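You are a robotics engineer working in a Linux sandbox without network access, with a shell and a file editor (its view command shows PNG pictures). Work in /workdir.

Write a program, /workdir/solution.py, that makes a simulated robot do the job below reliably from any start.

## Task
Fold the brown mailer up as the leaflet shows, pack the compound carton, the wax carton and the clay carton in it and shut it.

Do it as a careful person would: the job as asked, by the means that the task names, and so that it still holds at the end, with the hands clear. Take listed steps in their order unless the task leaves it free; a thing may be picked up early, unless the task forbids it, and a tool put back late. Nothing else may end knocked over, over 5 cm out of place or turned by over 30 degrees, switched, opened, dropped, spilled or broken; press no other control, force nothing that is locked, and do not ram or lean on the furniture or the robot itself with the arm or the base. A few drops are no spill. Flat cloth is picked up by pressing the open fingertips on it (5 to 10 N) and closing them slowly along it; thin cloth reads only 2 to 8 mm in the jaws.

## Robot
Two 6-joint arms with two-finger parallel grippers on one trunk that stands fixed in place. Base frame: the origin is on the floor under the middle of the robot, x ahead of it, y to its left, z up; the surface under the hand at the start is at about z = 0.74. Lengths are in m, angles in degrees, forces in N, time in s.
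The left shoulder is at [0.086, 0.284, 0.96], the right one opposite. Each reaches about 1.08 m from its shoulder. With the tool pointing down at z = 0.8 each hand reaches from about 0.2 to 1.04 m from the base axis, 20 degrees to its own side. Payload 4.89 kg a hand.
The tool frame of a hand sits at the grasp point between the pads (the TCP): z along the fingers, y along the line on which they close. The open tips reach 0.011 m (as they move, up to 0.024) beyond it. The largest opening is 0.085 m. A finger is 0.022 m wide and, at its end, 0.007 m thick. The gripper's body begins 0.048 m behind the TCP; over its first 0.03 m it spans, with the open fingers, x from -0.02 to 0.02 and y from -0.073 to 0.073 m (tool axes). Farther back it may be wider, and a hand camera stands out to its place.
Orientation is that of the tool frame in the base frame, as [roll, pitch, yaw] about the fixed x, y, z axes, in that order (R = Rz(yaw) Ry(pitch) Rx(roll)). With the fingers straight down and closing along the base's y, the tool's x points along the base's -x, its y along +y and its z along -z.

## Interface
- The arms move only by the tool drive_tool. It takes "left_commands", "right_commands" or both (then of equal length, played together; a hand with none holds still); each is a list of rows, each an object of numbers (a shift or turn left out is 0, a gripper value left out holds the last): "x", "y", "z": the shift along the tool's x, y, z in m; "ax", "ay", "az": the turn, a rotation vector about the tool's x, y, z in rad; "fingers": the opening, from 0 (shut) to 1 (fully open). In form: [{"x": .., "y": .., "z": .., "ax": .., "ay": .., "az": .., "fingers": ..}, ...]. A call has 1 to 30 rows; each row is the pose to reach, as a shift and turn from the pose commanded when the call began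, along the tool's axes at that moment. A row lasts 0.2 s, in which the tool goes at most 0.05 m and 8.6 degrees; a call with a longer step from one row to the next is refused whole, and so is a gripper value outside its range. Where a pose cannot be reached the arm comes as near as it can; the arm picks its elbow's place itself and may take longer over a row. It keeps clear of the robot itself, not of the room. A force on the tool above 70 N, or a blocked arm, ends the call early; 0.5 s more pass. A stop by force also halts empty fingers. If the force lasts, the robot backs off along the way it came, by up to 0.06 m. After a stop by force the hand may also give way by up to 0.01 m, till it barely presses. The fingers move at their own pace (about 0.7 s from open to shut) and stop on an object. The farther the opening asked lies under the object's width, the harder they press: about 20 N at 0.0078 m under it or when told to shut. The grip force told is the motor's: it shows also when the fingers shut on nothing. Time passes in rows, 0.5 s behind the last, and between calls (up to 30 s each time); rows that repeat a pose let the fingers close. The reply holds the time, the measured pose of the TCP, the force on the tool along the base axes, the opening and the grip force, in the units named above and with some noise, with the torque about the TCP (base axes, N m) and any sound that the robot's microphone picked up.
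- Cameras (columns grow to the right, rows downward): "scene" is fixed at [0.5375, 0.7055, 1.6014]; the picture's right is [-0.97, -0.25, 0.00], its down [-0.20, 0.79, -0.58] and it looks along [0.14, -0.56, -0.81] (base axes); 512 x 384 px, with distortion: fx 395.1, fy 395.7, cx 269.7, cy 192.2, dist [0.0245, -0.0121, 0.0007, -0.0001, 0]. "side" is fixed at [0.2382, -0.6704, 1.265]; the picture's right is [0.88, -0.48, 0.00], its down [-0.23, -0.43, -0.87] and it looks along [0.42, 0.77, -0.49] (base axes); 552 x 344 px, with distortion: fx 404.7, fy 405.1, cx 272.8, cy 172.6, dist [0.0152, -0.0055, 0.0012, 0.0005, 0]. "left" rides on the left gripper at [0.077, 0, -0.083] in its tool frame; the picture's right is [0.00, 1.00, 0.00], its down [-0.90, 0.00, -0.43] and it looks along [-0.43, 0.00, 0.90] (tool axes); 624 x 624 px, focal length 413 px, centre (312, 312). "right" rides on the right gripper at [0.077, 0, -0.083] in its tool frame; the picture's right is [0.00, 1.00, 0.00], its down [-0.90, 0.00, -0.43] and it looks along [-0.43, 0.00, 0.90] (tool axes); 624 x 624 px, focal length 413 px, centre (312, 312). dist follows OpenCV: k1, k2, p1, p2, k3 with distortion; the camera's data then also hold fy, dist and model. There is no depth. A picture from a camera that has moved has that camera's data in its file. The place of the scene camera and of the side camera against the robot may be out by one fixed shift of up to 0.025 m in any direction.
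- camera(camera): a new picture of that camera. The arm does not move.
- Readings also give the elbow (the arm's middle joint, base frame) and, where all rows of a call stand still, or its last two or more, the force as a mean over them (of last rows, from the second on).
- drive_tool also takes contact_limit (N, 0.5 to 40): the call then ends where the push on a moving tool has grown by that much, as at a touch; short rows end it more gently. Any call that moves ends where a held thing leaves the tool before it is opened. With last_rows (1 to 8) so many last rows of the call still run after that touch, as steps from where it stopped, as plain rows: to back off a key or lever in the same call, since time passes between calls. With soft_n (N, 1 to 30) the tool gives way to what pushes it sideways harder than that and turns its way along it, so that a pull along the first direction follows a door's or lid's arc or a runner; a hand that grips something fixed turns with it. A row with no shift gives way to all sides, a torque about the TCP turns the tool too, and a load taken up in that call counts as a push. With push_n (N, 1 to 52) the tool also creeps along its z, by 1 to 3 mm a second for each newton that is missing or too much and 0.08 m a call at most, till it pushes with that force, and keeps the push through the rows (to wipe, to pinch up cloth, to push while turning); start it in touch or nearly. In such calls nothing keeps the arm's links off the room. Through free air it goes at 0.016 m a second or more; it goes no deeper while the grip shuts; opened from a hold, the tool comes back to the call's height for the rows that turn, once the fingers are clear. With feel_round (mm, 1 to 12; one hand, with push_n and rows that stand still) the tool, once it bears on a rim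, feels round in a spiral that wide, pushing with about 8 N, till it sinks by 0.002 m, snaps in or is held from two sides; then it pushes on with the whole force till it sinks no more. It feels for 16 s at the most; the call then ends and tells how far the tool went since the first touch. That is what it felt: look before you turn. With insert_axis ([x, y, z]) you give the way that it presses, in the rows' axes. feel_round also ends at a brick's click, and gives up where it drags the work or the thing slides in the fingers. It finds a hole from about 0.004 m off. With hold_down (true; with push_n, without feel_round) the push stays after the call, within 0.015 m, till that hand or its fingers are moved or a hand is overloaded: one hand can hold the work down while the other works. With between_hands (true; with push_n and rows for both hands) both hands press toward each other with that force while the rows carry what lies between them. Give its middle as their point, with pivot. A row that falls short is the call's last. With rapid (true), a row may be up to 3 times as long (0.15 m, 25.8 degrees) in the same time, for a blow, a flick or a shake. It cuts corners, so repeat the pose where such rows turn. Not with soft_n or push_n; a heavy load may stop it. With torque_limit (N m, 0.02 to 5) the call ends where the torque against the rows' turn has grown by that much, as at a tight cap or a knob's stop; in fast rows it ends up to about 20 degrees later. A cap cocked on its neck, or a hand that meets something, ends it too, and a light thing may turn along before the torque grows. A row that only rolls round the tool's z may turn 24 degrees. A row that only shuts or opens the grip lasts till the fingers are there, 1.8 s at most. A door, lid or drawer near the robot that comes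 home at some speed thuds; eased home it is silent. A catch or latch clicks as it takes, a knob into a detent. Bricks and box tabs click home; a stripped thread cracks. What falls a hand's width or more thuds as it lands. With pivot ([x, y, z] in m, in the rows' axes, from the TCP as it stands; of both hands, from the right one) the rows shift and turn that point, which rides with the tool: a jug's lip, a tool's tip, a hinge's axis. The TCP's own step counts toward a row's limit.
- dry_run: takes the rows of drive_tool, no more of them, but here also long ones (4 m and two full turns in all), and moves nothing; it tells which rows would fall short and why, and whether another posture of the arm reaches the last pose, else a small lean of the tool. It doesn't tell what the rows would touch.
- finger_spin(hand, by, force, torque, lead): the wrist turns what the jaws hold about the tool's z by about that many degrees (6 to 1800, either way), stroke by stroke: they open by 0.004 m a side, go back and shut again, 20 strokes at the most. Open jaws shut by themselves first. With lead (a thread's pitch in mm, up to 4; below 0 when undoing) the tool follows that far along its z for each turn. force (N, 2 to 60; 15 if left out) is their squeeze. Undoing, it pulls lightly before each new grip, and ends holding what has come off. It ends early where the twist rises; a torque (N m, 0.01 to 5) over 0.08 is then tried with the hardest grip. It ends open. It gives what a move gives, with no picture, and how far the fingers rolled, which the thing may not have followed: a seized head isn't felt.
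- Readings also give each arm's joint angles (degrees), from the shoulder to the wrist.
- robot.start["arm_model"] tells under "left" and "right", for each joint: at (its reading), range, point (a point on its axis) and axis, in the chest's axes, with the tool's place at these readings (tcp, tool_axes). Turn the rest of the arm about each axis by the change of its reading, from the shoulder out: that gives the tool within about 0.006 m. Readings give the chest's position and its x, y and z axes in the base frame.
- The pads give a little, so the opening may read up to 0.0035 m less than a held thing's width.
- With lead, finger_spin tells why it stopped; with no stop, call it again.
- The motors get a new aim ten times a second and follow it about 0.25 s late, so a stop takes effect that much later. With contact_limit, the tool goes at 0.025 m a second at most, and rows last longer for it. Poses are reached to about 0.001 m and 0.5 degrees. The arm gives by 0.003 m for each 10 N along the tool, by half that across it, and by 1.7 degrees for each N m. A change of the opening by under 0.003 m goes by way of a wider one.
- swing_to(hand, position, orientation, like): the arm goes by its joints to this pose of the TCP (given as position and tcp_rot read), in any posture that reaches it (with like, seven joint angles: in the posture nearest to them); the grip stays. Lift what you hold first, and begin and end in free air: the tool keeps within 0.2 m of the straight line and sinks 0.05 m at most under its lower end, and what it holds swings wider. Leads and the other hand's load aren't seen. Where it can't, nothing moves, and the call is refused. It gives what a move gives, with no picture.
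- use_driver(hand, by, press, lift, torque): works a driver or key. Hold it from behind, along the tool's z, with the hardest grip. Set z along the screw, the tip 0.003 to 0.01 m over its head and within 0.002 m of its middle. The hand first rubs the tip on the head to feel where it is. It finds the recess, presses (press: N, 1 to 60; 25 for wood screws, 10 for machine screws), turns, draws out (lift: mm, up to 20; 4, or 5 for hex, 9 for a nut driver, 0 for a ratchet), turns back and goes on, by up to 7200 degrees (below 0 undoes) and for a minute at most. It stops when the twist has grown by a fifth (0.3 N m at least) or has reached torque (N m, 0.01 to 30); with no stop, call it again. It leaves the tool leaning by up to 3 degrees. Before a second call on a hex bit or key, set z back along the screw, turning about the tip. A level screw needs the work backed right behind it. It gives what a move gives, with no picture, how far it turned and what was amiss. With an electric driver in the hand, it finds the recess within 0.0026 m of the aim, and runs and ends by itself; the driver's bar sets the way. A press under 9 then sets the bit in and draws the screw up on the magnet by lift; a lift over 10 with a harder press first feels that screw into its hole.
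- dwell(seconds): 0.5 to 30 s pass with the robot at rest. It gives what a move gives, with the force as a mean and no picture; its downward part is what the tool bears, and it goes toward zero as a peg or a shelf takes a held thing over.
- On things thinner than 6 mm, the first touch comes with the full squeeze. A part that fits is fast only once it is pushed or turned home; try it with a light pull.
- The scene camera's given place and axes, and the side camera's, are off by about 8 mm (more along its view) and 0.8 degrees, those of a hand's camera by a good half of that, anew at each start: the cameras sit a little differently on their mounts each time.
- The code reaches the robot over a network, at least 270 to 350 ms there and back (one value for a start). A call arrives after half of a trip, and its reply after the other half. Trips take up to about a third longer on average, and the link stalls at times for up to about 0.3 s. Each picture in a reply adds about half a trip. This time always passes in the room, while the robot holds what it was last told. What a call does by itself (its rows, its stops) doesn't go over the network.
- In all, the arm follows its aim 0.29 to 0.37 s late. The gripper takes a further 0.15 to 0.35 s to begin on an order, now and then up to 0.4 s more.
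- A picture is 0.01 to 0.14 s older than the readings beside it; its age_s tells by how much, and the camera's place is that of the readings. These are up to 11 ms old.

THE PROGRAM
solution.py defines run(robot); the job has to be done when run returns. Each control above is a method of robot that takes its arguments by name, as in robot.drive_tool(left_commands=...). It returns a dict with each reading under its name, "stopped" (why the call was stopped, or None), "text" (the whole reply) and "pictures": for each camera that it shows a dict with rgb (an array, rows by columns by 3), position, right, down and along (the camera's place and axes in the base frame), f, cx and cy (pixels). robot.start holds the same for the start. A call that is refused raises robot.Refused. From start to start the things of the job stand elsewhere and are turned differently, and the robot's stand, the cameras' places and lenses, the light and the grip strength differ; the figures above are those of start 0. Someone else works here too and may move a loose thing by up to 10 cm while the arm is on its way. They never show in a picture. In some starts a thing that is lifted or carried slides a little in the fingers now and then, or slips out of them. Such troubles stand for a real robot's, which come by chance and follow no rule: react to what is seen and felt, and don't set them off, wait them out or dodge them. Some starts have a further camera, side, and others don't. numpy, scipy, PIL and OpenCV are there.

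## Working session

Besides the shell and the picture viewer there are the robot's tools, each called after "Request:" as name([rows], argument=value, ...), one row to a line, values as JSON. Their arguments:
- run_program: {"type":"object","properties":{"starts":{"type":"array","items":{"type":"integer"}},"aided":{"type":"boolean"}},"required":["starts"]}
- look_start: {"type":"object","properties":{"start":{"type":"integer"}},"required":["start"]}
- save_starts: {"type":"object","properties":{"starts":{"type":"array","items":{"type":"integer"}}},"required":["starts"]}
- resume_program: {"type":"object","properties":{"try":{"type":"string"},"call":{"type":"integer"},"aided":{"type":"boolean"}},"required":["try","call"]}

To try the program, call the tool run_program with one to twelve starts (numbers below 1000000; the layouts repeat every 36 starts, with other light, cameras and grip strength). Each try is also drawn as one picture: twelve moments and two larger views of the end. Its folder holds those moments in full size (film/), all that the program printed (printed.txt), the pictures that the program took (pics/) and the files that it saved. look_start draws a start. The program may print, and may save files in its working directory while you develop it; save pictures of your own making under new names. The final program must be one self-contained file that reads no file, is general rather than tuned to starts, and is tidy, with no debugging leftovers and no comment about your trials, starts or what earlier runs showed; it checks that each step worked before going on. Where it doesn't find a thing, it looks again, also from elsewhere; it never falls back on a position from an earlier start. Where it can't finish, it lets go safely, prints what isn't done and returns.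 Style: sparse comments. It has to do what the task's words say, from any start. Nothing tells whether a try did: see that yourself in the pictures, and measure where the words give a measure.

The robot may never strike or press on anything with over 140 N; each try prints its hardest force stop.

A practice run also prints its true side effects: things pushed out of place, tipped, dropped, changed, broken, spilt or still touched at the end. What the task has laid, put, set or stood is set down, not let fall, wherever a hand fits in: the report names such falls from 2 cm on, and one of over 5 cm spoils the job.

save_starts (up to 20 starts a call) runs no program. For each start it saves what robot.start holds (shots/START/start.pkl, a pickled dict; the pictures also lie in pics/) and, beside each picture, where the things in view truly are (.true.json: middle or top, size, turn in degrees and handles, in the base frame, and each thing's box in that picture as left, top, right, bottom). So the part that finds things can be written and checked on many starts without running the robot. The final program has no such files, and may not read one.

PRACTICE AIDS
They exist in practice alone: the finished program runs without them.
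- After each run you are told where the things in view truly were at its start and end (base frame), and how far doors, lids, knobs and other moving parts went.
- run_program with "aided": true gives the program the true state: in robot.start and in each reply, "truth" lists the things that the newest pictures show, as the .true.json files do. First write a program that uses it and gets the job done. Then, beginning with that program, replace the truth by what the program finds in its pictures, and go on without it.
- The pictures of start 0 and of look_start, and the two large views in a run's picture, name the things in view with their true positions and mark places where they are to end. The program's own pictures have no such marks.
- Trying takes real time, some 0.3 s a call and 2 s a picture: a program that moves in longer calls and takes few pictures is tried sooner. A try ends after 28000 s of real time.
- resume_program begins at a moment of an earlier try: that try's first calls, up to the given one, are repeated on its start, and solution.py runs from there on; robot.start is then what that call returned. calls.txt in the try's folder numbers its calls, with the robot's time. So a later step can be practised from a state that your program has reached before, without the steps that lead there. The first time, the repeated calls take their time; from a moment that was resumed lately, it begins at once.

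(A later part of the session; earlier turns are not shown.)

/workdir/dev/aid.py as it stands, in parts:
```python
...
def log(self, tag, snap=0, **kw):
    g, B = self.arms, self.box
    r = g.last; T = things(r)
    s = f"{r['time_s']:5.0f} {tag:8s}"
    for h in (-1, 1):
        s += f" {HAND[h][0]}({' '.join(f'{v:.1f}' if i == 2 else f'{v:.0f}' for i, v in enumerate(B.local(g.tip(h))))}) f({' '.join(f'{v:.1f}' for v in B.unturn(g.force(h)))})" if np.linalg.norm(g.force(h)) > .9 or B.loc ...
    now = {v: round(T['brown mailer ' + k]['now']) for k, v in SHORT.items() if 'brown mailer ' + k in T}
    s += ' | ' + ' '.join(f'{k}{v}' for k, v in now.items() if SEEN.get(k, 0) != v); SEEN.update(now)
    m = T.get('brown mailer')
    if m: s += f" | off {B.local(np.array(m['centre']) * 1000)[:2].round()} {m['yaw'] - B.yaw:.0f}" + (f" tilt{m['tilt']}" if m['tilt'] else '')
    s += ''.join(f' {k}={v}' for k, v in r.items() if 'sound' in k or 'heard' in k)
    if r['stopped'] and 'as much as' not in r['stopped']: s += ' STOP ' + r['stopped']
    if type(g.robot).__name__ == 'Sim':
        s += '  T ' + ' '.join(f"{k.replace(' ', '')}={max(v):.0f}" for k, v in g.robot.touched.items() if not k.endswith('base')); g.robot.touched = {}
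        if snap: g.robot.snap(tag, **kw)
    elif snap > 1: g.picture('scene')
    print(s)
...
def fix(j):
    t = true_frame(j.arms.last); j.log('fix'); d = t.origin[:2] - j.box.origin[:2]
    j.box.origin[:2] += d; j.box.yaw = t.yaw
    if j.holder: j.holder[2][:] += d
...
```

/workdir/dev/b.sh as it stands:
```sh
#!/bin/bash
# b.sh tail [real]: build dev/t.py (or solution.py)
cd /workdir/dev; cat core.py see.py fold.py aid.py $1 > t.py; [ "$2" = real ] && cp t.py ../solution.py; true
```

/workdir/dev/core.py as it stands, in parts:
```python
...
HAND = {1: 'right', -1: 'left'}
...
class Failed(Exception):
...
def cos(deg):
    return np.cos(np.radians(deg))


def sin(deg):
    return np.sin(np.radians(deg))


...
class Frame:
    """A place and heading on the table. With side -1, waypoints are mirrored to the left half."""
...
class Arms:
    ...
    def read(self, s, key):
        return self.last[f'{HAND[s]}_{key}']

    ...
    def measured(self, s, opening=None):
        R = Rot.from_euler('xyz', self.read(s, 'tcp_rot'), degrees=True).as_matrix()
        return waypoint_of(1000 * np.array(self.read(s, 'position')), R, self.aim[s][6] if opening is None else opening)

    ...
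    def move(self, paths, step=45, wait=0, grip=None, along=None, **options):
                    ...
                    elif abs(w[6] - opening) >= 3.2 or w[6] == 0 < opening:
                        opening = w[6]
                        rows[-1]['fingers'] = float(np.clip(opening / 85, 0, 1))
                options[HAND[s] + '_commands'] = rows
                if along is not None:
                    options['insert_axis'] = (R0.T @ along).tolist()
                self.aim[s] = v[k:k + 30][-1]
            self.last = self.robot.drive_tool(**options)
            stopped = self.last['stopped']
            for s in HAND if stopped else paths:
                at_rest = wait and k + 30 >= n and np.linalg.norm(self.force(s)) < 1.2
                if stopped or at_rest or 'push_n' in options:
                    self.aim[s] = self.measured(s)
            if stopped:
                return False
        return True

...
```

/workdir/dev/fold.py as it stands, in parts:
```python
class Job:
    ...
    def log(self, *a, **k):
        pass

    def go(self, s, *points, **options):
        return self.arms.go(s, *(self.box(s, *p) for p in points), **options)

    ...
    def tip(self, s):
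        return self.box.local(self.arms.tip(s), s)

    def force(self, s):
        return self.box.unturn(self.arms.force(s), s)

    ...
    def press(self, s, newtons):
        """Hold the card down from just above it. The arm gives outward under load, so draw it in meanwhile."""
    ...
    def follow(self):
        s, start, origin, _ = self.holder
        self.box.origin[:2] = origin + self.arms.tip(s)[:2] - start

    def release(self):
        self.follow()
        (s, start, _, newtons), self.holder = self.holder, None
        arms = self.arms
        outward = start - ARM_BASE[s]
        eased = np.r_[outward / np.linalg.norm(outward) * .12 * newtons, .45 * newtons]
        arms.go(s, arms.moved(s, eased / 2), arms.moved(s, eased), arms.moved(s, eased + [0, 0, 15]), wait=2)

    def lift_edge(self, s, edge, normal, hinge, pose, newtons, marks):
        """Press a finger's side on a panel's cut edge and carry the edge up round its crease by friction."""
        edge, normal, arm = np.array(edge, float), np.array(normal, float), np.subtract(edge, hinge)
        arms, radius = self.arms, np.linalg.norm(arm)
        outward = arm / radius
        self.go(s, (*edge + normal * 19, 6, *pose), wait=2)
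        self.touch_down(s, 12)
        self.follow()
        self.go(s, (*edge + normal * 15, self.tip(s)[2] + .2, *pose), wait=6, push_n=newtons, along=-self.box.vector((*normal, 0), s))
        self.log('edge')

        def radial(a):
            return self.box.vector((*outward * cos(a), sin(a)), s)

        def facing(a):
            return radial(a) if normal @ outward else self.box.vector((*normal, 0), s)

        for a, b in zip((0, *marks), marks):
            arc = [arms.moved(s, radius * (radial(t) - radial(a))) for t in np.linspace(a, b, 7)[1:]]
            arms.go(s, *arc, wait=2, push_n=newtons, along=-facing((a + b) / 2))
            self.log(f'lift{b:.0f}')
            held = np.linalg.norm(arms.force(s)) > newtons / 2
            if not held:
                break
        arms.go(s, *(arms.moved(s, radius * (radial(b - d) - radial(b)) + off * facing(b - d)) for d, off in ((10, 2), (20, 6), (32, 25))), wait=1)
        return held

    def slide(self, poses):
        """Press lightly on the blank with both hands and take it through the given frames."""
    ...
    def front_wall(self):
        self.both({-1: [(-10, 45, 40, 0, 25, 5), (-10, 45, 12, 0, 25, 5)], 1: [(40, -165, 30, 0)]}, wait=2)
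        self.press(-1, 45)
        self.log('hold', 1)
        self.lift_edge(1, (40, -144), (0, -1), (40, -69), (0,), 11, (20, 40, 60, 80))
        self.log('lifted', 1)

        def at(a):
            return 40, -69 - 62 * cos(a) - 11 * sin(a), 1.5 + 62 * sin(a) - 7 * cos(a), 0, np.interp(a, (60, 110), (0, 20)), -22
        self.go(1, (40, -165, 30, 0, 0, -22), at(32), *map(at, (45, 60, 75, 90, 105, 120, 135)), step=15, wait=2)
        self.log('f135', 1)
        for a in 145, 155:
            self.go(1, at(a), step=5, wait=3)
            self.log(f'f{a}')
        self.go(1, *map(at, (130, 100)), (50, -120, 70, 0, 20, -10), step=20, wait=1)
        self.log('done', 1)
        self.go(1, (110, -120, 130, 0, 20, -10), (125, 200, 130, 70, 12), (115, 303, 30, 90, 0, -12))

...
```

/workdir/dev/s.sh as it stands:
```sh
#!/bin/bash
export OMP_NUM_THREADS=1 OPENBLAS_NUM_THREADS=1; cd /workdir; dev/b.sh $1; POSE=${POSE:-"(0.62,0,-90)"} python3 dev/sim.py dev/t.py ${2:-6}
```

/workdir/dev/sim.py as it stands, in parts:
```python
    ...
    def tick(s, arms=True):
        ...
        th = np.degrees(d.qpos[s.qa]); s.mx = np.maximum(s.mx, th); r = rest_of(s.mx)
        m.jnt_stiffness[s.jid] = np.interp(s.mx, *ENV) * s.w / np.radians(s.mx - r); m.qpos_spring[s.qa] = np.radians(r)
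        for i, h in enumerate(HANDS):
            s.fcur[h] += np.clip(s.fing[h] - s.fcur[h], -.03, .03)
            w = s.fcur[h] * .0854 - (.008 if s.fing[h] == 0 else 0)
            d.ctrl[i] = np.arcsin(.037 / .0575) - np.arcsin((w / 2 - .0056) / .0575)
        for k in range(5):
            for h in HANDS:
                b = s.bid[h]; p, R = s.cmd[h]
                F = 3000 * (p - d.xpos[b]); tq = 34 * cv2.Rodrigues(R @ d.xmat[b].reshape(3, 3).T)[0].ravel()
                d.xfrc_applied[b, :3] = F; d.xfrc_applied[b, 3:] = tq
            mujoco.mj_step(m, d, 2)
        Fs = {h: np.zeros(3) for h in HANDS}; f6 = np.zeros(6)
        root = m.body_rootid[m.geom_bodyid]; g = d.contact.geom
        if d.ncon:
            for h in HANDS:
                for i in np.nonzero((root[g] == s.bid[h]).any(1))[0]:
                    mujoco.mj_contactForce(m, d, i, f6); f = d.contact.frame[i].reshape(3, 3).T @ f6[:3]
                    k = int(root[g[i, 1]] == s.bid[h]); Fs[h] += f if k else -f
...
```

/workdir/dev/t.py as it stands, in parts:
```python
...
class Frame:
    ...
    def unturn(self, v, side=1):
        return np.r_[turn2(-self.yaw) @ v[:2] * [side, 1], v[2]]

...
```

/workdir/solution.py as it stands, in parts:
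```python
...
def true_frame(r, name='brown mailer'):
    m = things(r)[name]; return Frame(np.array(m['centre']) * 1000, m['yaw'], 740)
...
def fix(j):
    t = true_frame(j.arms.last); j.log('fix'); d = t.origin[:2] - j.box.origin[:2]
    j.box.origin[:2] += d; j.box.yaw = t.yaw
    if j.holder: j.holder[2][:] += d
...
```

Request:
run_program(starts=[6], aided=true)

```text
start 6: the program ran to its end; ended at 117 s after 43 calls; force stops 0; side effects: parcel left inner is still touched; picture: runs/009_start6/film.png
truly, at the start (base frame, m): brown mailer middle [0.666, 0.009, 0.741], turned -92.0 degrees; compound carton middle [0.612, 0.415, 0.749], turned 87.0 degrees; brown mailer inside top [0.67, 0.009, 0.743], turned -92.0 degrees; wax carton middle [0.636, -0.318, 0.748], turned -4.0 degrees; clay carton middle [0.819, -0.308, 0.748], turned -60.0 degrees; brown mailer left inner wall middle [0.673, 0.236, 0.741], turned to 0.0 degrees (shut 90.0, open 0.0); brown mailer left wall top middle [0.671, 0.196, 0.741], turned to 0.0 degrees (shut 90.0, open 0.0); brown mailer right inner wall middle [0.659, -0.218, 0.741], turned to 0.0 degrees (shut 90.0, open 0.0); brown mailer left outer wall middle [0.67, 0.155, 0.741], turned to 0.0 degrees (shut 90.0, open 0.0); brown mailer right wall top middle [0.66, -0.178, 0.741], turned to 0.0 degrees (shut 90.0, open 0.0); brown mailer left back ear middle [0.775, 0.142, 0.741], turned to 0.0 degrees (shut 90.0, open 0.0); brown mailer right outer wall middle [0.662, -0.137, 0.741], turned to 0.0 degrees (shut 90.0, open 0.0); brown mailer left front ear middle [0.565, 0.148, 0.741], turned to -0.0 degrees (shut 90.0, open 0.0); brown mailer right front ear middle [0.557, -0.124, 0.741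], turned to -0.0 degrees (shut 90.0, open 0.0); brown mailer left lid wing middle [0.882, 0.128, 0.741], turned to 0.0 degrees (shut 90.0, open 0.0); brown mailer right back ear middle [0.767, -0.13, 0.741], turned to 0.0 degrees (shut 90.0, open 0.0)
truly, at the end (base frame, m): brown mailer middle [0.626, 0.004, 0.742], turned -90.0 degrees; compound carton middle [0.612, 0.415, 0.749], turned 87.0 degrees; brown mailer inside top [0.63, 0.004, 0.743], turned -90.0 degrees; wax carton middle [0.636, -0.318, 0.748], turned -4.0 degrees; clay carton middle [0.819, -0.308, 0.748], turned -60.0 degrees; brown mailer left inner wall middle [0.627, 0.231, 0.741], turned to 0.5 degrees (shut 90.0, open 0.0); brown mailer left wall top middle [0.626, 0.191, 0.741], turned to -0.4 degrees (shut 90.0, open 0.0); brown mailer left outer wall middle [0.626, 0.15, 0.741], turned to -0.0 degrees (shut 90.0, open 0.0); brown mailer left front ear middle [0.547, 0.14, 0.777], turned to -10.1 degrees (shut 90.0, open 0.0); brown mailer left back ear middle [0.731, 0.14, 0.742], turned to 0.0 degrees (shut 90.0, open 0.0); brown mailer right lid wing middle [0.837, -0.122, 0.742], turned to 0.1 degrees (shut 90.0, open 0.0); brown mailer right back ear middle [0.73, -0.133, 0.742], turned to 0.0 degrees (shut 90.0, open 0.0); brown mailer left lid wing middle [0.838, 0.129, 0.742], turned to 0.1 degrees (shut 90.0, open 0.0); brown mailer front wall middle [0.551, 0.004, 0.778], turned to 82.0 degrees (shut 90.0, open 0.0); brown mailer right inner wall middle [0.625, -0.223, 0.742], turned to 0.0 degrees (shut 90.0, open 0.0); brown mailer right wall top middle [0.625, -0.183, 0.742], turned to 0.2 degrees (shut 90.0, open 0.0)
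truly, parts that move: brown mailer left inner wall turns from 90 (shut) to 0 (open) degrees: 0 at the start, 0 to 0.5 on the way, 0.5 at the end; brown mailer left wall top turns from 90 (shut) to 0 (open) degrees: 0 at the start, -0.4 to 0.4 on the way, -0.4 at the end; brown mailer right inner wall turns from 90 (shut) to 0 (open) degrees: 0 at the start, 0 to 0.1 on the way, 0 at the end; brown mailer left outer wall turns from 90 (shut) to 0 (open) degrees: 0 at the start, 0 to 0 on the way, -0 at the end; brown mailer right wall top turns from 90 (shut) to 0 (open) degrees: 0 at the start, 0 to 0.3 on the way, 0.2 at the end; brown mailer left back ear turns from 90 (shut) to 0 (open) degrees: 0 at the start, 0 to 0 on the way, 0 at the end; brown mailer right outer wall turns from 90 (shut) to 0 (open) degrees: 0 at the start, 0 to 0 on the way, 0 at the end; brown mailer left front ear turns from 90 (shut) to 0 (open) degrees: -0 at the start, -27.9 to -0 on the way, -10.1 at the end
 3.9) f(5.6 -0.5 44.1) r(40 -165 30.9) f(0.0 0.2 -0.1) |  | off [0. 1.] 0
   20 fix      l(11 46 3.9) f(5.6 -0.5 44.1) r(40 -165 30.9) f(0.0 0.2 -0.1) |  | off [0. 1.] 0
   27 edge     l(11 45 3.9) f(5.5 0.2 43.7) r(40 -156 0.9) f(-0.1 -9.2 1.9) |  | off [0. 0.] 0
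   29 lift20   l(10 46 3.9) f(5.3 0.2 43.5) r(40 -151 25.1) f(-0.1 -10.7 -0.7) | F19 | off [0. 0.] 0
   32 lift40   l(10 46 3.9) f(5.3 0.9 43.5) r(40 -138 49.7) f(0.6 -9.7 3.1) | F40 | off [0. 0.] 0
   34 lift60   l(10 46 3.9) f(5.4 0.9 43.2) r(40 -116 67.5) f(2.2 -6.8 5.5) | F62 | off [0. 0.] 0
   37 lift80   l(10 46 3.9) f(4.8 0.9 43.5) r(40 -89 76.2) f(2.8 -3.9 7.7) | F84 | off [-1.  0.] 0
   39 lifted   l(10 46 3.9) f(5.1 0.2 44.1) r(39 -143 71.7) f(-1.1 -0.1 -0.3) | F42 | off [-1.  0.] 0
   44 f135     l(10 46 3.9) f(5.1 0.2 43.4) r(41 -34 51.2) f(-0.7 -3.6 -0.1) | F133 | off [-1.  0.] 0
   46 f145     l(10 46 3.9) f(4.9 0.9 43.5) r(41 -26 45.7) f(0.8 -6.4 2.6) | F140 lfe-10 rfe-10 | off [-1.  0.] 0
   48 f155     l(10 46 3.9) f(4.9 1.5 43.5) r(41 -20 38.5) f(0.5 -9.1 7.3) | F147 lfe-28 rfe-28 | off [-1.  0.] 0
   51 done     l(10 46 3.9) f(4.1 0.8 44.0) r(51 -121 71.0) f(-0.8 -0.1 -0.6) | F82 lfe-10 rfe-10 | off [-1.  0.] 0
   55 fix      l(10 46 3.9) f(3.0 -1.6 47.0) r(115 305 31.6) f(-1.5 -0.7 0.2) |  | off [-1.  0.] 0
   64 fix      l(10 -15 5.8) f(3.6 2.7 40.3) r(117 305 31.3) f(0.1 0.1 0.1) |  | off [ 0. -0.] 0
   70 edge     l(9 -15 5.7) f(3.3 2.8 41.1) r(105 303 1.7) f(3.4 -2.1 0.8) |  | off [0. 0.] 0
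   72 lift15   l(9 -15 5.7) f(2.7 2.4 41.9) r(105 295 61.8) f(3.6 -0.4 -0.2) | B10 Lid7 | off [0. 0.] 0
   75 lift35   l(9 -15 5.7) f(2.9 2.5 41.1) r(96 261 136.1) f(0.1 -0.2 0.1) | B1 Lid-1 | off [0. 0.] 0
   77 lifted   l(9 -15 5.7) f(3.6 1.5 41.5) r(122 301 13.9) f(0.9 0.6 -0.2) |  | off [0. 0.] 0
   89 hold     l(-225 1 3.9) f(10.8 -3.4 44.6) r(121 303 14.6) f(-0.3 0.2 -0.0) |  | off [-0.  2.] 0
   93 b115     l(-225 0 3.8) f(11.0 -3.1 46.9) r(153 257 107.2) f(-0.0 -0.2 0.3) |  | off [-0.  2.] 0
   95 slid     l(-225 0 3.7) f(10.5 -2.3 45.2) r(83 274 48.8) f(0.2 -1.2 -0.1) |  | off [-0.  2.] 0
   97 b140     l(-225 0 3.7) f(10.3 -3.0 44.9) r(83 265 39.4) f(0.0 0.1 -0.3) |  | off [-0.  2.] 0
  110 b150     l(-225 0 3.6) f(9.5 -3.0 45.0) r(-29 19 39.4) f(-0.0 0.1 -0.2) |  | off [-0.  2.] 0
  112 b160     l(-225 0 3.6) f(9.6 -3.1 44.9) r(-30 13 29.5) f(0.1 0.2 0.1) |  | off [-0.  2.] 0
  116 done     l(-225 1 3.2) f(8.9 -1.9 43.8) r(202 168 149.5) f(-0.6 0.1 -0.6) |  | off [-0.  2.] 0
```

```bash
cd /workdir; head -8 runs/009_start6/printed.txt | cut -c1-200; sed -n '30,44p' runs/009_start6/calls.txt | cut -c1-400; grep -n -i "short\|side effect" runs/009_start6/printed.txt | head
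```

```text
    9 pressed  l(-125 -1 3.7) f(-0.3 0.2 9.0) r(125 2 3.8) f(1.0 -2.9 8.6) |  | off [-1. -0.] 0
   11 slid     l(-126 -0 3.7) f(-0.8 3.4 6.5) r(126 3 3.7) f(0.7 0.6 7.2) |  | off [-3. 16.] -1
   12 fix      l(-125 -4 50.4) f(-0.3 0.7 0.6) r(126 2 51.0) f(1.0 0.1 -0.6) |  | off [-3. 15.] 0
   20 hold     l(11 46 3.9) f(5.6 -0.5 44.1) r(40 -165 30.9) f(0.0 0.2 -0.1) |  | off [0. 1.] 0
   20 fix      l(11 46 3.9) f(5.6 -0.5 44.1) r(40 -165 30.9) f(0.0 0.2 -0.1) |  | off [0. 1.] 0
   27 edge     l(11 45 3.9) f(5.5 0.2 43.7) r(40 -156 0.9) f(-0.1 -9.2 1.9) |  | off [0. 0.] 0
   29 lift20   l(10 46 3.9) f(5.3 0.2 43.5) r(40 -151 25.1) f(-0.1 -10.7 -0.7) | F19 | off [0. 0.] 0
   32 lift40   l(10 46 3.9) f(5.3 0.9 43.5) r(40 -138 49.7) f(0.6 -9.7 3.1) | F40 | off [0. 0.] 0
30 72.5 s drive_tool
31 75.0 s drive_tool
32 77.0 s drive_tool
33 79.0 s drive_tool
34 83.8 s drive_tool
35 85.7 s drive_tool
36 88.7 s drive_tool
37 92.9 s drive_tool
38 94.7 s drive_tool
39 96.9 s drive_tool
40 103.9 s drive_tool
41 110.2 s drive_tool
42 112.4 s drive_tool
43 116.5 s drive_tool
```

View /workdir/runs/009_start6/film.png

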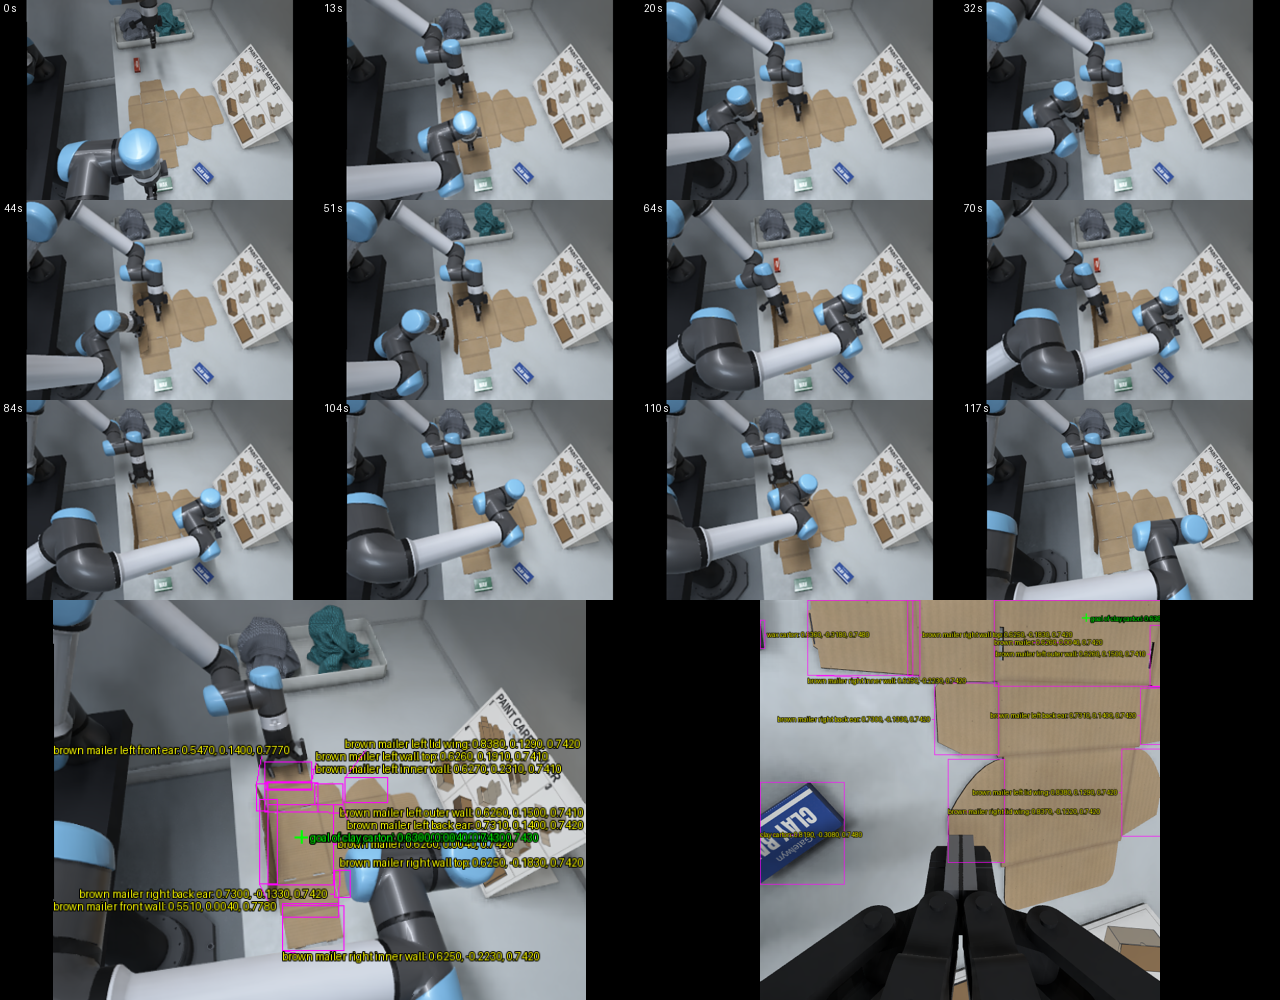

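```bash
cd /workdir
python3 - <<'E'
s=open('dev/core.py').read()
s=s.replace("""            stopped = self.last['stopped']
""","""            stopped = self.last['stopped']
            if not stopped and 'push_n' not in options and any(np.linalg.norm(self.tip(s) - self.aim[s][:3]) > 25 for s in paths):
                self.aim = {s: self.measured(s) for s in HAND}
                raise Failed('an arm fell short: ' + self.last['text'][:400])
""")
open('dev/core.py','w').write(s)
s=open('dev/fold.py').read()
a=s.index("        self.go(1, (110, -120, 130")
s=s[:a]+'''        self.go(1, (110, -120, 130, 0, 20, -10), (125, 200, 130, 70, 12), (115, 296, 30, 90))

    def hold_flap(self, s):
        self.go(s, (230, 0, 130, 90, 18, 0, 70), (225, 0, 12, 90, 18, 0, 70), wait=2)
        self.press(s, 45)
        self.log('hold', 1)

    def back_wall(self):
        self.release()
        self.go(-1, (0, 0, 30, 90, 25, 0, 70), (0, 0, 14, 90, 25, 0, 70), wait=2)
        self.press(-1, 50)
        for _ in range(3):
            if self.lift_edge(1, (92, 296), (1, 0), (92, 69), (90,), 6.5, (15, 35, 65, 100)):
                break
        else:
            raise Failed('back')
        self.log('lifted', 1)

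        def at(a, r, x, ly, spin=0):
            return x, 69 + r * cos(a) + 12 * sin(a), r * sin(a) - 8 * cos(a), spin, 12, ly
        self.release()
        self.go(-1, (60, 0, 130, 90, 25, 0, 70))
        self.hold_flap(-1)
        self.go(1, (165, 200, 200, 45, 12), (150, 235, 150, 0, 12, 5), (145, 235, 105, 0, 12, 5), at(48, 170, 140, 8), at(60, 168, 135, 12), at(72, 165, 130, 15),
                at(85, 165, 125, 18), at(100, 160, 110, 20), at(115, 150, 50, 20), step=30)
        self.log('b115', 1)
        self.go(1, at(124, 110, -10, 15), at(128, 64, -30, 15), step=25, wait=2)
        self.log('slid', 1)
        for a in 145, 156:
            self.go(1, at(a, 64, -30, 15), step=5, wait=3)
            self.log(f'b{a}')
        self.go(1, at(128, 64, -30, 20), at(118, 110, 30, 25), at(105, 160, 120, 25), at(85, 165, 135, 20), at(70, 180, 175, 20), (215, 150, 130, 0, 30, 10), step=35, wait=1)
        self.log('done', 1)

    def ears(self, s):
        def at(end, a):
            lean = np.interp(a, (0, 90, 155), (48, 42, 14) if end > 0 else (15, 28, 14))
            return 105 + 47 * cos(a) + 11 * sin(a), end * (73 - 47 * sin(a) + 11 * cos(a)), 24, 0, lean, end * (17 * cos(a) + 6)
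        for end in 1, -1:
            self.follow()
            self.go(s, (215, end * 110, 110, *at(end, -30)[3:]), (170, end * 115, 40, *at(end, -30)[3:]), *(at(end, a) for a in range(-30, 100, 15)), step=25, wait=2)
            self.log('e90', 1)
            self.go(s, *(at(end, a) for a in (105, 120, 135, 150, 160)), wait=3)
            self.log('e160', 1)
            self.go(s, *(at(end, a) for a in (135, 110, 85, 65)), (190, end * 35, 70, 0, 35, 0), wait=1)
            self.log('ear')

'''
open('dev/fold.py','w').write(s)
E
cat > dev/e2.py <<'E'
def run(robot):
    j = Job(robot); j.box = true_frame(robot.start)
    j.slide([Frame((595, 0), -90, 740)]); fix(j)
    j.front_wall(); fix(j)
    j.back_wall(); fix(j)
    j.ears(1)
    j.release(); j.go(-1, (230, 0, 110, 45, 20, 0, 0)); j.hold_flap(1); fix(j)
    j.ears(-1)
E
SAVE=ears dev/s.sh e2.py | tail -36 | cut -c1-230
```

```text
   65 lift15   l(-3 -6 5.5) f(-1.4 0.1 50.0) r(107 288 58.8) f(5.2 -1.1 -0.5) | B30 Lid-2 | off [-0.  0.] 0  T r*:lid=2 r*:tuckflap=4 r*:rightlidwing=4
   67 lift35   l(-3 -6 5.5) f(-1.8 0.4 50.0) r(105 255 130.1) f(5.5 -0.5 -0.8) | F80 B47 Lid1 | off [-1.  1.] 1  T r*:tuckflap=6
   69 lift65   l(-3 -6 5.5) f(-1.9 0.3 50.0) r(100 165 206.0) f(5.2 0.7 0.3) | B70 Lid5 Tk1 | off [-1.  1.] 1  T r*:tuckflap=7
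      !! 70.1 arm link touches leftL0 tuck flap
      !! 70.2 left hand body geom 2 touches tuck flap 0.9N
   71 lift100  l(-4 -8 5.5) f(-3.1 -4.4 49.9) r(97 37 226.1) f(6.3 21.3 6.9) | F78 B89 Lid14 | off [-0. -2.] -4  T r*:tuckflap=31 l*:lid=5 l*:tuckflap=1 l*:frontwall=0
   72 lifted   l(-3 -7 5.5) f(-2.3 -3.0 50.0) | B29 Lid-1 Tk0 | off [-0. -2.] -4  T l*:frontwall=0 l*:lid=3 l*:tuckflap=0 r*:tuckflap=12
   80 hold     l(-225 -0 4.1) f(2.8 6.1 41.0) | F80 B38 Lid1 lT-2 lI1 | off [4. 3.] -4  T l:leftinnerwall=13
      !! 84.8 right hand body geom 5 touches tuck flap 4.2N
   86 b115     l(-227 -2 3.7) f(-1.7 -0.3 44.6) r(52 17 141.2) f(7.3 -0.8 5.9) | F83 B17 Lid95 Tk-1 lO2 rO-1 lT7 lI4 rW58 | off [-2.  3.] -4 tilt14  T l:leftinnerwall=13 r*:rightlidwing=17 r*:tuckflap=12 r*:lid=10 r:rightlidwing=3
   86 slid     l(-232 -4 3.4) f(-17.8 -5.3 45.4) r(13 21 117.3) f(9.7 2.9 7.2) | B33 Lid106 Tk-22 lT8 rW54 | off [-22.  46.] 8 tilt14 STOP force over 70 N  T l:leftinnerwall=21 r*:lid=38 r*:tuckflap=38
   89 b145     l(-233 -4 3.4) f(-19.4 -5.3 45.1) r(5 29 83.4) f(17.4 4.4 11.9) | F85 B22 Lid127 Tk-24 lT9 lI3 rW13 | off [-34.  66.] 13 tilt14 STOP force over 70 N  T l:leftinnerwall=13 r*:lid=45 r*:tuckflap=35 r*:rightfrontear=1 
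   93 b156     l(-228 -2 3.7) f(-4.8 -1.4 44.9) r(-33 11 28.3) f(0.1 -0.1 0.1) | F80 B39 Lid78 Tk0 lO0 rO0 lT-2 lI2 rW58 | off [-31.  71.] 14  T l:leftinnerwall=13 r*:lid=32 r*:tuckflap=6 r*:rightfrontear=1
      !! 93.3 right hand body geom 2 touches tuck flap 0.3N
   96 done     l(-226 -2 3.8) f(-1.0 -0.3 44.4) r(215 150 130.1) f(0.0 0.0 -0.0) | B46 Lid86 | off [-30.  71.] 14  T l:leftinnerwall=13 r*:tuckflap=1
   96 fix      l(-226 -2 3.8) f(-1.0 -0.3 44.4) r(215 150 130.1) f(0.0 0.0 -0.0) |  | off [-30.  71.] 14  T 
      !! 97.3 right out of reach 0.161 q=[ -1.  90.   0.   2.  31.  53. -31.]
  101 e90      l(-212 -22 3.9) f(-17.0 -1.8 45.0) r(116 26 24.5) f(0.8 -0.4 1.9) | B18 Lid81 rbe-1 lT3 lI0 | off [-41. -52.] -13  T l:leftinnerwall=21 r:rightbackear=48 l:leftwalltop=16 l:leftouterwall=4 r*:rightbackear=2
      !! 101.6 right hand body geom 5 touches right lid wing 5.0N
  103 e160     l(-210 -21 3.8) f(-11.4 -0.4 45.0) r(68 47 25.2) f(10.4 0.1 3.5) | F82 B13 Lid76 lbe2 rbe0 lO2 rO-1 rW132 | off [-40. -45.] -11 tilt3  T l:leftouterwall=12 l:leftwalltop=9 r*:rightbackear=3 r:rightbackear=12 r*:righ
  105 ear      l(-208 -21 3.9) f(-5.5 -0.3 45.0) r(190 35 70.0) f(0.0 0.0 0.0) | F80 B44 Lid83 lbe0 lO0 rO0 rW71 | off [-38. -44.] -11  T l:leftouterwall=12 l:leftwalltop=8 r*:rightlidwing=6 r:rightbackear=4 r*:rightbackear=4
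  110 e90      l(-205 -21 4.1) f(-2.3 0.0 45.0) r(116 -26 24.0) f(0.0 0.0 0.0) | B46 Lid86 | off [-36. -44.] -11  T l:leftouterwall=11 l:leftwalltop=6
      !! 110.9 right hand body geom 5 touches right lid wing 2.8N
  112 e160     l(-205 -21 4.1) f(-1.8 0.1 45.0) r(65 -47 23.9) f(1.4 -0.6 0.0) | B33 Lid70 lO2 rO-1 rW99 | off [-37. -43.] -11 tilt2  T l:leftouterwall=12 l:leftwalltop=4 r*:rightlidwing=12 r:rightouterwall=5
  114 ear      l(-205 -21 4.1) f(-0.8 -0.0 45.0) r(190 -35 70.1) f(0.0 0.0 -0.0) | B46 Lid85 lO0 rO0 rW71 | off [-37. -43.] -11  T l:leftouterwall=12 l:leftwalltop=3 r*:rightlidwing=1
  124 hold     l(-230 3 110.0) f(0.0 0.0 0.0) r(225 0 1.6) f(-1.0 8.5 45.0) | Lid86 lT0 | off [-38. -36.] -12  T l:leftouterwall=11 l:leftwalltop=1 r:rightinnerwall=26 r:table=17
  124 fix      l(-230 3 110.0) f(0.0 0.0 0.0) r(225 0 1.6) f(-1.0 8.5 45.0) |  | off [-38. -36.] -12  T 
  129 e90      l(-120 26 24.8) f(-10.0 -0.5 2.4) r(251 90 1.4) f(0.2 6.2 45.1) | B29 Lid83 lbe-88 lO-1 rT5 rI5 | off [ 37. -83.] 19 tilt9  T r:table=19 r:rightinnerwall=27 l:leftbackear=14
      !! 129.5 left hand body geom 3 touches left lid wing 0.5N
  131 e160     l(-65 47 24.0) f(-1.4 0.4 -0.3) r(251 90 1.8) f(-0.2 6.2 44.6) | B61 Lid82 lbe3 rbe-1 rO2 lW-1 | off [ 38. -81.] 18 tilt13  T l:leftbackear=13 r:table=33 r:rightinnerwall=39 l*:leftbackear=17 l*:leftlidwing=14 l*:ba
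  133 ear      l(-190 35 70.1) f(0.0 0.0 -0.0) r(250 90 1.5) f(-0.5 5.4 45.0) | B46 Lid86 lbe8 rbe0 lO0 rO0 rT0 rI0 lW0 | off [ 27. -76.] 17  T l*:leftlidwing=3 l*:leftbackear=3 r:table=23 r:rightinnerwall=33 l*:backwall=3 l*:lid=
      !! 136.7 left hand body geom 1 touches left lid wing 0.7N
  138 e90      l(-119 -26 25.0) f(-8.9 -1.4 2.8) r(250 90 1.6) f(-0.2 4.9 45.0) | F81 B33 Lid91 lO-3 rO2 rT1 lW15 | off [ 15. -49.] 10 tilt4  T r:table=12 r:rightinnerwall=14 l*:leftlidwing=12 l:leftbackear=1 l:leftouterwall=3
  140 e160     l(-65 -46 24.0) f(-2.8 0.0 0.6) r(250 90 1.6) f(-0.1 4.8 45.0) | F80 B43 Lid77 lO-1 rI1 lW116 | off [  4. -21.] 4 tilt4  T l*:leftlidwing=12 l:leftouterwall=4 r:table=11 r:rightinnerwall=15
  142 ear      l(-190 -35 70.0) f(0.0 0.0 -0.0) r(250 90 1.6) f(-0.1 4.6 45.0) | B46 Lid86 lO0 rO0 rT0 rI0 lW61 | off [  0. -13.] 2  T l*:leftlidwing=2 r:table=11 r:rightinnerwall=10
robot 142s, real 14s, calls 69, fmax 72
```

```bash
cd /workdir; python3 - <<'E'
s=open('dev/fold.py').read()
s=s.replace("self.go(-1, (0, 0, 30, 90, 25, 0, 70), (0, 0, 14, 90, 25, 0, 70), wait=2)","self.go(-1, (10, -8, 30, 0, 0, -15, 80), (10, -8, 12, 0, 0, -15, 80), wait=2)")
s=s.replace("self.go(-1, (60, 0, 130, 90, 25, 0, 70))","self.go(-1, (40, -8, 125, 0, 15, -15, 70))")
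open('dev/fold.py','w').write(s)
E
cat > dev/e2.py <<'E'
def run(robot):
    j = Job(robot); j.box = true_frame(robot.start)
    j.slide([Frame((595, 0), -90, 740)]); fix(j)
    j.front_wall(); fix(j)
    j.back_wall(); fix(j)
E
SAVE=walls dev/s.sh e2.py | tail -n +16 | cut -c1-200
```

```text
   38 fix      l(8 42 4.9) f(-0.1 0.3 45.1) r(115 296 30.0) f(-0.3 -0.2 0.0) |  | off [1. 2.] 0  T 
   44 fix      l(-10 -8 3.7) f(7.3 10.7 49.6) r(116 296 30.0) f(0.0 0.0 -0.0) |  | off [3. 4.] 0  T 
   48 edge     l(-14 -13 2.9) f(2.1 4.2 49.9) r(99 296 0.1) f(4.8 0.3 0.0) |  | off [-0.  0.] 1  T r:table=1 r:tuckflap=3
   50 lift15   l(-14 -14 2.8) f(0.2 2.5 50.0) r(97 288 58.5) f(4.8 0.0 -1.2) | B10 Lid7 Tk1 | off [-1.  0.] 1  T r:tuckflap=3 r*:tuckflap=0
   52 lift35   l(-15 -14 2.8) f(-0.9 1.6 50.0) r(95 255 129.8) f(5.2 0.4 -1.6) | B29 Lid10 | off [-2.  0.] 2  T r:tuckflap=3 r*:tuckflap=0
   54 lift65   l(-15 -14 2.8) f(-1.7 1.1 50.0) r(95 165 205.1) f(5.8 0.4 -2.3) | B61 Lid7 | off [-2.  0.] 2  T r:tuckflap=4 r*:tuckflap=1
   56 lift100  l(-15 -14 2.8) f(-1.6 0.6 50.0) | B33 Lid-2 Tk0 | off [-2.  0.] 2  T r:tuckflap=5 r*:tuckflap=7
   57 fix      l(-13 -12 2.8) f(-1.1 0.5 50.0) | B36 Lid-1 | off [-0.  2.] 2  T 
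   62 edge     l(-13 -14 2.8) f(-0.9 -0.5 50.0) r(107 297 1.9) f(5.6 4.1 1.6) | B18 Lid-4 | off [-0.  0.] 0  T r:rightlidwing=1 r*:rightlidwing=4 r*:lid=2 r*:tuckflap=1
      !! 62.1 right hand body geom 1 touches tuck flap 0.3N
   64 lift15   l(-13 -14 2.8) f(-1.4 0.2 50.0) r(105 287 59.9) f(5.0 -0.9 -0.4) | B30 Lid-2 | off [-1.  0.] 1  T r*:lid=2 r*:tuckflap=4 r*:rightlidwing=4
   66 lift35   l(-14 -14 2.8) f(-1.7 0.6 50.0) r(102 254 131.3) f(4.8 -0.5 -0.9) | B47 Lid1 | off [-1.  0.] 1  T r*:tuckflap=6
   68 lift65   l(-14 -14 2.8) f(-1.8 0.5 50.0) r(97 165 207.5) f(5.5 1.0 1.0) | B70 Lid5 Tk1 | off [-2.  0.] 1  T r*:tuckflap=7
   69 lift100  l(-13 -14 2.8) f(-1.5 0.2 50.0) r(87 29 225.2) f(1.4 0.6 1.1) | B98 Lid7 | off [-2.  0.] 1  T r*:tuckflap=6
   71 fix      l(-13 -14 2.8) f(-1.1 0.2 50.0) | B37 Lid-1 Tk0 | off [-2.  0.] 1  T r*:tuckflap=9
   75 edge     l(-11 -14 2.8) f(-0.8 -0.5 50.0) r(106 297 1.6) f(5.6 3.5 1.4) | B18 Lid-5 | off [-0.  0.] 1  T r:rightlidwing=1 r*:rightlidwing=4 r*:lid=3
      !! 75.9 right hand body geom 1 touches tuck flap 0.6N
   77 lift15   l(-11 -14 2.8) f(-1.3 0.2 50.0) r(103 288 59.8) f(5.0 -0.7 -0.2) | B31 Lid-2 | off [-0.  0.] 1  T r*:lid=3 r*:rightlidwing=3 r*:tuckflap=5
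   79 lift35   l(-12 -14 2.8) f(-1.7 0.6 50.0) r(101 255 131.1) f(5.9 -0.4 -0.7) | B48 Lid0 | off [-1.  1.] 2  T r*:tuckflap=6
   81 lift65   l(-12 -14 2.8) f(-1.9 0.6 50.0) r(97 165 207.2) f(5.5 0.9 1.0) | B72 Lid3 Tk1 | off [-1.  1.] 2  T r*:tuckflap=7
   83 lift100  l(-12 -14 2.8) f(-1.5 0.3 50.0) r(87 29 225.0) f(2.2 0.4 1.9) | B99 Lid7 | off [-1.  1.] 2  T r*:tuckflap=6
robot 84s, real 10s, calls 50, fmax 52Traceback (most recent call last):
  File "/workdir/dev/sim.py", line 308, in <module>
    try: ns['run'](s)
         ~~~~~~~~~^^^
  File "dev/t.py", line 361, in run
    j.back_wall(); fix(j)
    ~~~~~~~~~~~^^
  File "dev/t.py", line 288, in back_wall
    raise Failed('back')
Failed: back
```

```bash
cd /workdir; python3 - <<'E'
s=open('dev/fold.py').read()
a=s.index("        for _ in range(3):\n            if self.lift_edge(1, (92"); b=s.index("        self.log('b115', 1)")
s=s[:a]+'''        for _ in range(3):
            if self.lift_edge(1, (92, 296), (1, 0), (92, 69), (90,), 6, (14, 30, 50)) >= 30:
                break
        else:
            raise Failed('back')
        self.log('lifted', 1)

        def at(a, r, x, lx=12, ly=15, spin=0):
            return x, 69 + r * cos(a) + 12 * sin(a), r * sin(a) - 8 * cos(a), spin, lx, ly

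        def peg(a, x=None):
            return at(a, 232, x or np.interp(a, (25, 70), (84, 70)), 40, np.interp(a, (40, 100), (0, 15)), 90)
        self.go(1, peg(25, 135), peg(7, 135), peg(7), *map(peg, range(15, 101, 8)), wait=1)
        self.log('b100', 1)
        self.go(1, *map(peg, range(90, 29, -12)))
        self.log('rest')
        self.release()
        self.go(-1, (40, -8, 125, 0, 15, -15, 70))
        self.hold_flap(-1)
        self.go(1, *map(peg, range(40, 113, 9)), at(122, 200, 50, 30, 18, 60), at(124, 150, 20, 18, 18, 30))
'''+s[b:]
s=s.replace("""            held = np.linalg.norm(arms.force(s)) > newtons / 2
            if not held:
                break
""","""            if np.linalg.norm(arms.force(s)) < newtons / 2:
                break
            reached = b
""").replace("        return held\n","        return reached\n").replace("        for a, b in zip((0, *marks), marks):","        reached = 0\n        for a, b in zip((0, *marks), marks):")
s=s.replace("((10, 2), (20, 6), (32, 25))","((b / 8, 2), (b / 4, 6), (b / 2.5, 25))")
s=s.replace("at(128, 64, -30, 15)","at(128, 64, -30)").replace("at(124, 110, -10, 15)","at(126, 110, -10)").replace("at(a, 64, -30, 15)","at(a, 64, -30)")
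s=s.replace("at(128, 64, -30, 20), at(118, 110, 30, 25), at(105, 160, 120, 25), at(85, 165, 135, 20), at(70, 180, 175, 20), (215, 150, 130, 0, 30, 10)","at(128, 64, -30), at(122, 150, 20, 18, 18), at(115, 215, 60, 35, 18), at(95, 232, 70, 40, 15), at(72, 232, 80, 40, 10), at(70, 220, 190, 40, 10), (225, 150, 150, 0, 40, 10)")
s=s.replace("self.go(1, (40, -165, 30, 0, 0, -22), at(32), *map(at, (45, 60,","self.go(1, (40, -168, 25, 0, 0, -25), (40, -158, 9, 0, 0, -25), at(16), *map(at, (30, 45, 60,").replace("np.interp(a, (60, 110), (0, 20)), -22","np.interp(a, (60, 110), (0, 20)), -25")
open('dev/fold.py','w').write(s)
E
SAVE=walls dev/s.sh e2.py | tail -n +11 | cut -c1-200
```

```text
   25 lifted   l(8 42 4.9) f(-0.0 0.8 45.0) r(40 -141 72.5) f(0.0 0.0 0.0) | F39 | off [1. 2.] 0  T r:frontwall=2
   30 f135     l(8 42 4.9) f(0.0 0.4 45.0) r(40 -34 50.6) f(-0.1 -2.6 1.0) | F130 | off [1. 2.] 0  T r*:frontwall=2 r:frontwall=3
   32 f145     l(8 42 4.9) f(0.0 0.5 45.0) r(40 -25 43.6) f(-0.0 -2.7 2.4) | F140 lfe-1 rfe-1 | off [1. 2.] 0  T r:frontwall=4
   33 f155     l(8 42 4.9) f(-0.0 0.6 45.0) r(40 -19 36.4) f(0.0 -5.0 6.9) | F147 lfe-6 rfe-6 | off [1. 2.] 0  T r:frontwall=9
   35 done     l(8 42 4.9) f(-0.0 0.3 45.0) r(50 -120 70.0) f(0.0 0.0 -0.0) | F80 lfe0 rfe0 | off [1. 2.] 0  T r:frontwall=8
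   39 fix      l(8 42 4.9) f(-0.1 0.3 45.1) r(115 296 30.0) f(-0.3 -0.2 0.0) |  | off [1. 2.] 0  T 
   45 fix      l(-10 -8 3.7) f(7.3 10.7 49.6) r(116 296 30.0) f(0.0 0.0 -0.0) |  | off [3. 4.] 0  T 
   49 edge     l(-13 -13 2.9) f(2.2 4.3 49.9) r(100 296 0.1) f(4.5 0.3 0.1) |  | off [-0.  0.] 1  T r:table=1 r:tuckflap=3
   51 lift14   l(-14 -13 2.8) f(0.5 2.6 50.0) r(97 289 54.7) f(4.5 -0.0 -1.1) | B9 Lid7 Tk1 | off [-1.  0.] 1  T r:tuckflap=3
   53 lift30   l(-14 -14 2.8) f(-0.6 1.6 50.0) r(95 266 113.1) f(4.7 0.3 -1.6) | B23 Lid10 | off [-1.  0.] 1  T r:tuckflap=3 r*:tuckflap=0
   54 lift50   l(-15 -14 2.8) f(-1.2 1.0 50.0) r(95 215 173.6) f(5.1 0.6 -1.4) | B45 Lid9 | off [-2.  0.] 2  T r:tuckflap=3 r*:tuckflap=0
   56 lifted   l(-15 -14 2.8) f(-0.9 0.8 50.0) r(118 266 113.6) f(0.0 0.0 -0.0) | B15 Lid-1 Tk0 | off [-2.  0.] 2  T r:tuckflap=2
   60 b100     l(-14 -14 2.8) f(-0.4 0.1 50.0) | B91 Lid7 Tk1 | off [-2.  0.] 2  T r*:tuckflap=2
   63 rest     l(-14 -14 2.8) f(-0.4 0.3 50.2) r(82 275 108.9) f(-0.1 -0.3 -0.1) | B38 Lid-1 Tk0 | off [-2.  0.] 2  T r*:tuckflap=1
   72 hold     l(-225 -0 4.0) f(2.9 6.1 44.8) r(85 281 108.9) f(0.0 0.0 -0.0) | lT-2 lI1 | off [1. 8.] 2  T l:leftinnerwall=12
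   76 b115     l(-226 -2 3.8) f(0.0 1.0 45.2) r(20 -5 129.1) f(0.7 0.7 0.8) | B123 Lid5 | off [1. 7.] 2  T l:leftinnerwall=12 r*:tuckflap=1 r:tuckflap=1 r:lid=3
   78 slid     l(-226 -2 3.8) f(0.0 0.2 45.0) r(-30 39 56.1) f(0.3 1.0 2.1) | B130 Lid1 | off [1. 7.] 2  T l:leftinnerwall=11 r:lid=4 r:backwall=3
   79 b145     l(-226 -2 3.8) f(-0.1 -0.2 45.0) r(-30 25 44.5) f(0.4 3.4 3.6) | B144 lbe-3 rbe-3 | off [1. 5.] 2  T l:leftinnerwall=11 r:backwall=5
   81 b156     l(-226 -2 3.8) f(-0.2 -0.3 45.0) r(-30 17 36.5) f(0.4 5.8 9.5) | B151 lbe-10 rbe-10 | off [1. 4.] 1  T l:leftinnerwall=11 r:backwall=11
   85 done     l(-226 -2 3.8) f(-0.1 -0.0 45.0) r(225 150 149.9) f(0.0 0.0 0.0) | B79 Lid0 lbe0 rbe0 | off [1. 3.] 1  T l:leftinnerwall=12 r:backwall=10 r:lid=6 r:tuckflap=1
   85 fix      l(-226 -2 3.8) f(-0.1 -0.0 45.0) r(225 150 149.9) f(0.0 0.0 0.0) |  | off [1. 3.] 1  T 
robot 85s, real 8s, calls 45, fmax 52
```

```bash
cd /workdir; python3 - <<'E'
s=open('dev/sim.py').read()
s=s.replace("b = s.bid[h]; p, R = s.cmd[h]\n","b = s.bid[h]; p, R = s.cmd[h]\n                u = np.r_[p[:2] - (.06, .42 if h == 'left' else -.42), 0]; p = p + u / np.linalg.norm(u) * 1.2e-4 * s.F[h][2]\n")
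open('dev/sim.py','w').write(s)
s=open('dev/aid.py').read()
s=s.replace("t = true_frame(j.arms.last); j.log('fix'); d","t = true_frame(j.arms.last); d")
s=s.replace("    j.box.origin[:2] += d;","    if np.abs(d).max() > 2 or abs(t.yaw - j.box.yaw) > .6: print('      fix', j.box.unturn(np.r_[d, 0])[:2], t.yaw - j.box.yaw)\n    j.box.origin[:2] += d;")
s=s.replace("""        s += f" {HAND[h][0]}({' '""","""        if self.holder and self.holder[0] == h and tag != 'hold': continue\n        s += f" {HAND[h][0]}({' '""")
open('dev/aid.py','w').write(s)
E
SAVE=walls dev/s.sh e2.py | tail -n 3 | cut -c1-200
cat > dev/e3.py <<'E'
def run(robot):
    j = Job(robot); j.box = true_frame(robot.start); j.arms.aim[-1][6] = 70; j.arms.aim[1][6] = 0
    j.holder = -1, j.arms.tip(-1)[:2], j.box.origin[:2].copy(), 45
    j.ears(1)
    j.release(); j.go(-1, (230, 0, 110, 45, 20, 0, 0)); j.hold_flap(1); fix(j)
    j.ears(-1)
E
LOAD=walls SAVE=ears dev/s.sh e3.py | cut -c1-200
```

```text
   85 done     r(225 150 149.9) f(0.0 0.0 -0.0) | B77 Lid0 lbe0 rbe0 | off [-1. -3.] 1  T l:leftinnerwall=11 r:backwall=9 r:lid=3 r:tuckflap=1
      fix [-0.9 -2.6] 1.0
robot 85s, real 9s, calls 45, fmax 50
   89 e90      r(116 26 23.9) f(1.2 0.1 -0.1) | F80 B76 rbe83 lT-2 lI2 | off [-1. -3.] -1  T l:leftinnerwall=11 r:rightbackear=9 r*:rightlidwing=13 r*:rightbackear=2
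      !! 89.5 right hand body geom 5 touches right lid wing 3.8N
   91 e160     r(66 47 24.6) f(5.3 -0.1 1.4) | B65 Lid-1 lbe1 rbe146 lO2 rO-1 lT0 rW99 | off [-7.  8.] 2 tilt4  T l:leftinnerwall=12 r*:rightbackear=4 r*:rightlidwing=40
   93 ear      r(190 35 70.0) f(0.0 0.0 -0.0) | B78 Lid0 lbe0 rbe79 lO0 rO0 lT-2 rW51 | off [-5.  8.] 2  T l:leftinnerwall=11 r*:rightlidwing=4 r*:rightbackear=1
   98 e90      r(117 -26 24.1) f(1.7 -0.5 0.2) | F92 rfe81 | off [-4.  9.] 2  T l:leftinnerwall=11 r:rightfrontear=3 r*:rightfrontear=5
  100 e160     r(65 -46 24.2) f(0.4 1.2 0.5) | F69 rfe168 | off [-4.  8.] 2  T l:leftinnerwall=11 r*:rightfrontear=4 r:rightfrontear=3
  102 ear      r(190 -35 70.0) f(0.0 0.0 0.0) | F80 rfe93 | off [-4.  8.] 2  T l:leftinnerwall=11 r:rightfrontear=2 r*:rightfrontear=1
  112 hold     l(-230 -0 110.0) f(0.0 0.0 0.0) r(225 0 4.0) f(-1.2 1.3 44.8) | lT0 rT-2 lI0 rI1 | off [-5.  8.] 2  T l:leftinnerwall=11 r:rightinnerwall=11
      fix [-4.6  7.8] 2.0
  117 e90      l(-116 26 23.8) f(-1.2 0.3 -0.1) | B81 lbe84 | off [-0. -2.] 1  T r:rightinnerwall=12 l:leftbackear=3 l*:leftlidwing=4 l*:leftbackear=1
      !! 117.3 left hand body geom 5 touches left lid wing 2.9N
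  119 e160     l(-66 47 24.8) f(-6.4 0.4 2.5) | B68 Lid-1 lbe147 lO-1 rO6 rT-1 lW97 | off [5. 8.] -2 tilt5  T l*:leftbackear=3 r:rightinnerwall=12 l*:leftlidwing=29
  121 ear      l(-190 35 70.0) f(0.0 0.0 -0.0) | B79 Lid0 lbe80 lO0 rO0 rT-2 lW50 | off [4. 8.] -2  T l*:leftlidwing=4 l*:leftbackear=1 r:rightinnerwall=12
  126 e90      l(-117 -26 24.1) f(-1.7 -0.4 0.3) | F92 lfe82 | off [3. 9.] -2  T r:rightinnerwall=12 l:leftfrontear=3 l*:leftfrontear=3
  128 e160     l(-65 -46 24.1) f(-0.5 1.2 0.5) | F70 lfe168 | off [3. 8.] -2  T l*:leftfrontear=4 r:rightinnerwall=12 l:leftfrontear=3
  130 ear      l(-190 -35 70.0) f(0.0 0.0 0.0) | F80 lfe93 | off [3. 8.] -2  T l:leftfrontear=2 r:rightinnerwall=12 l*:leftfrontear=1
robot 130s, real 4s, calls 17, fmax 48
```

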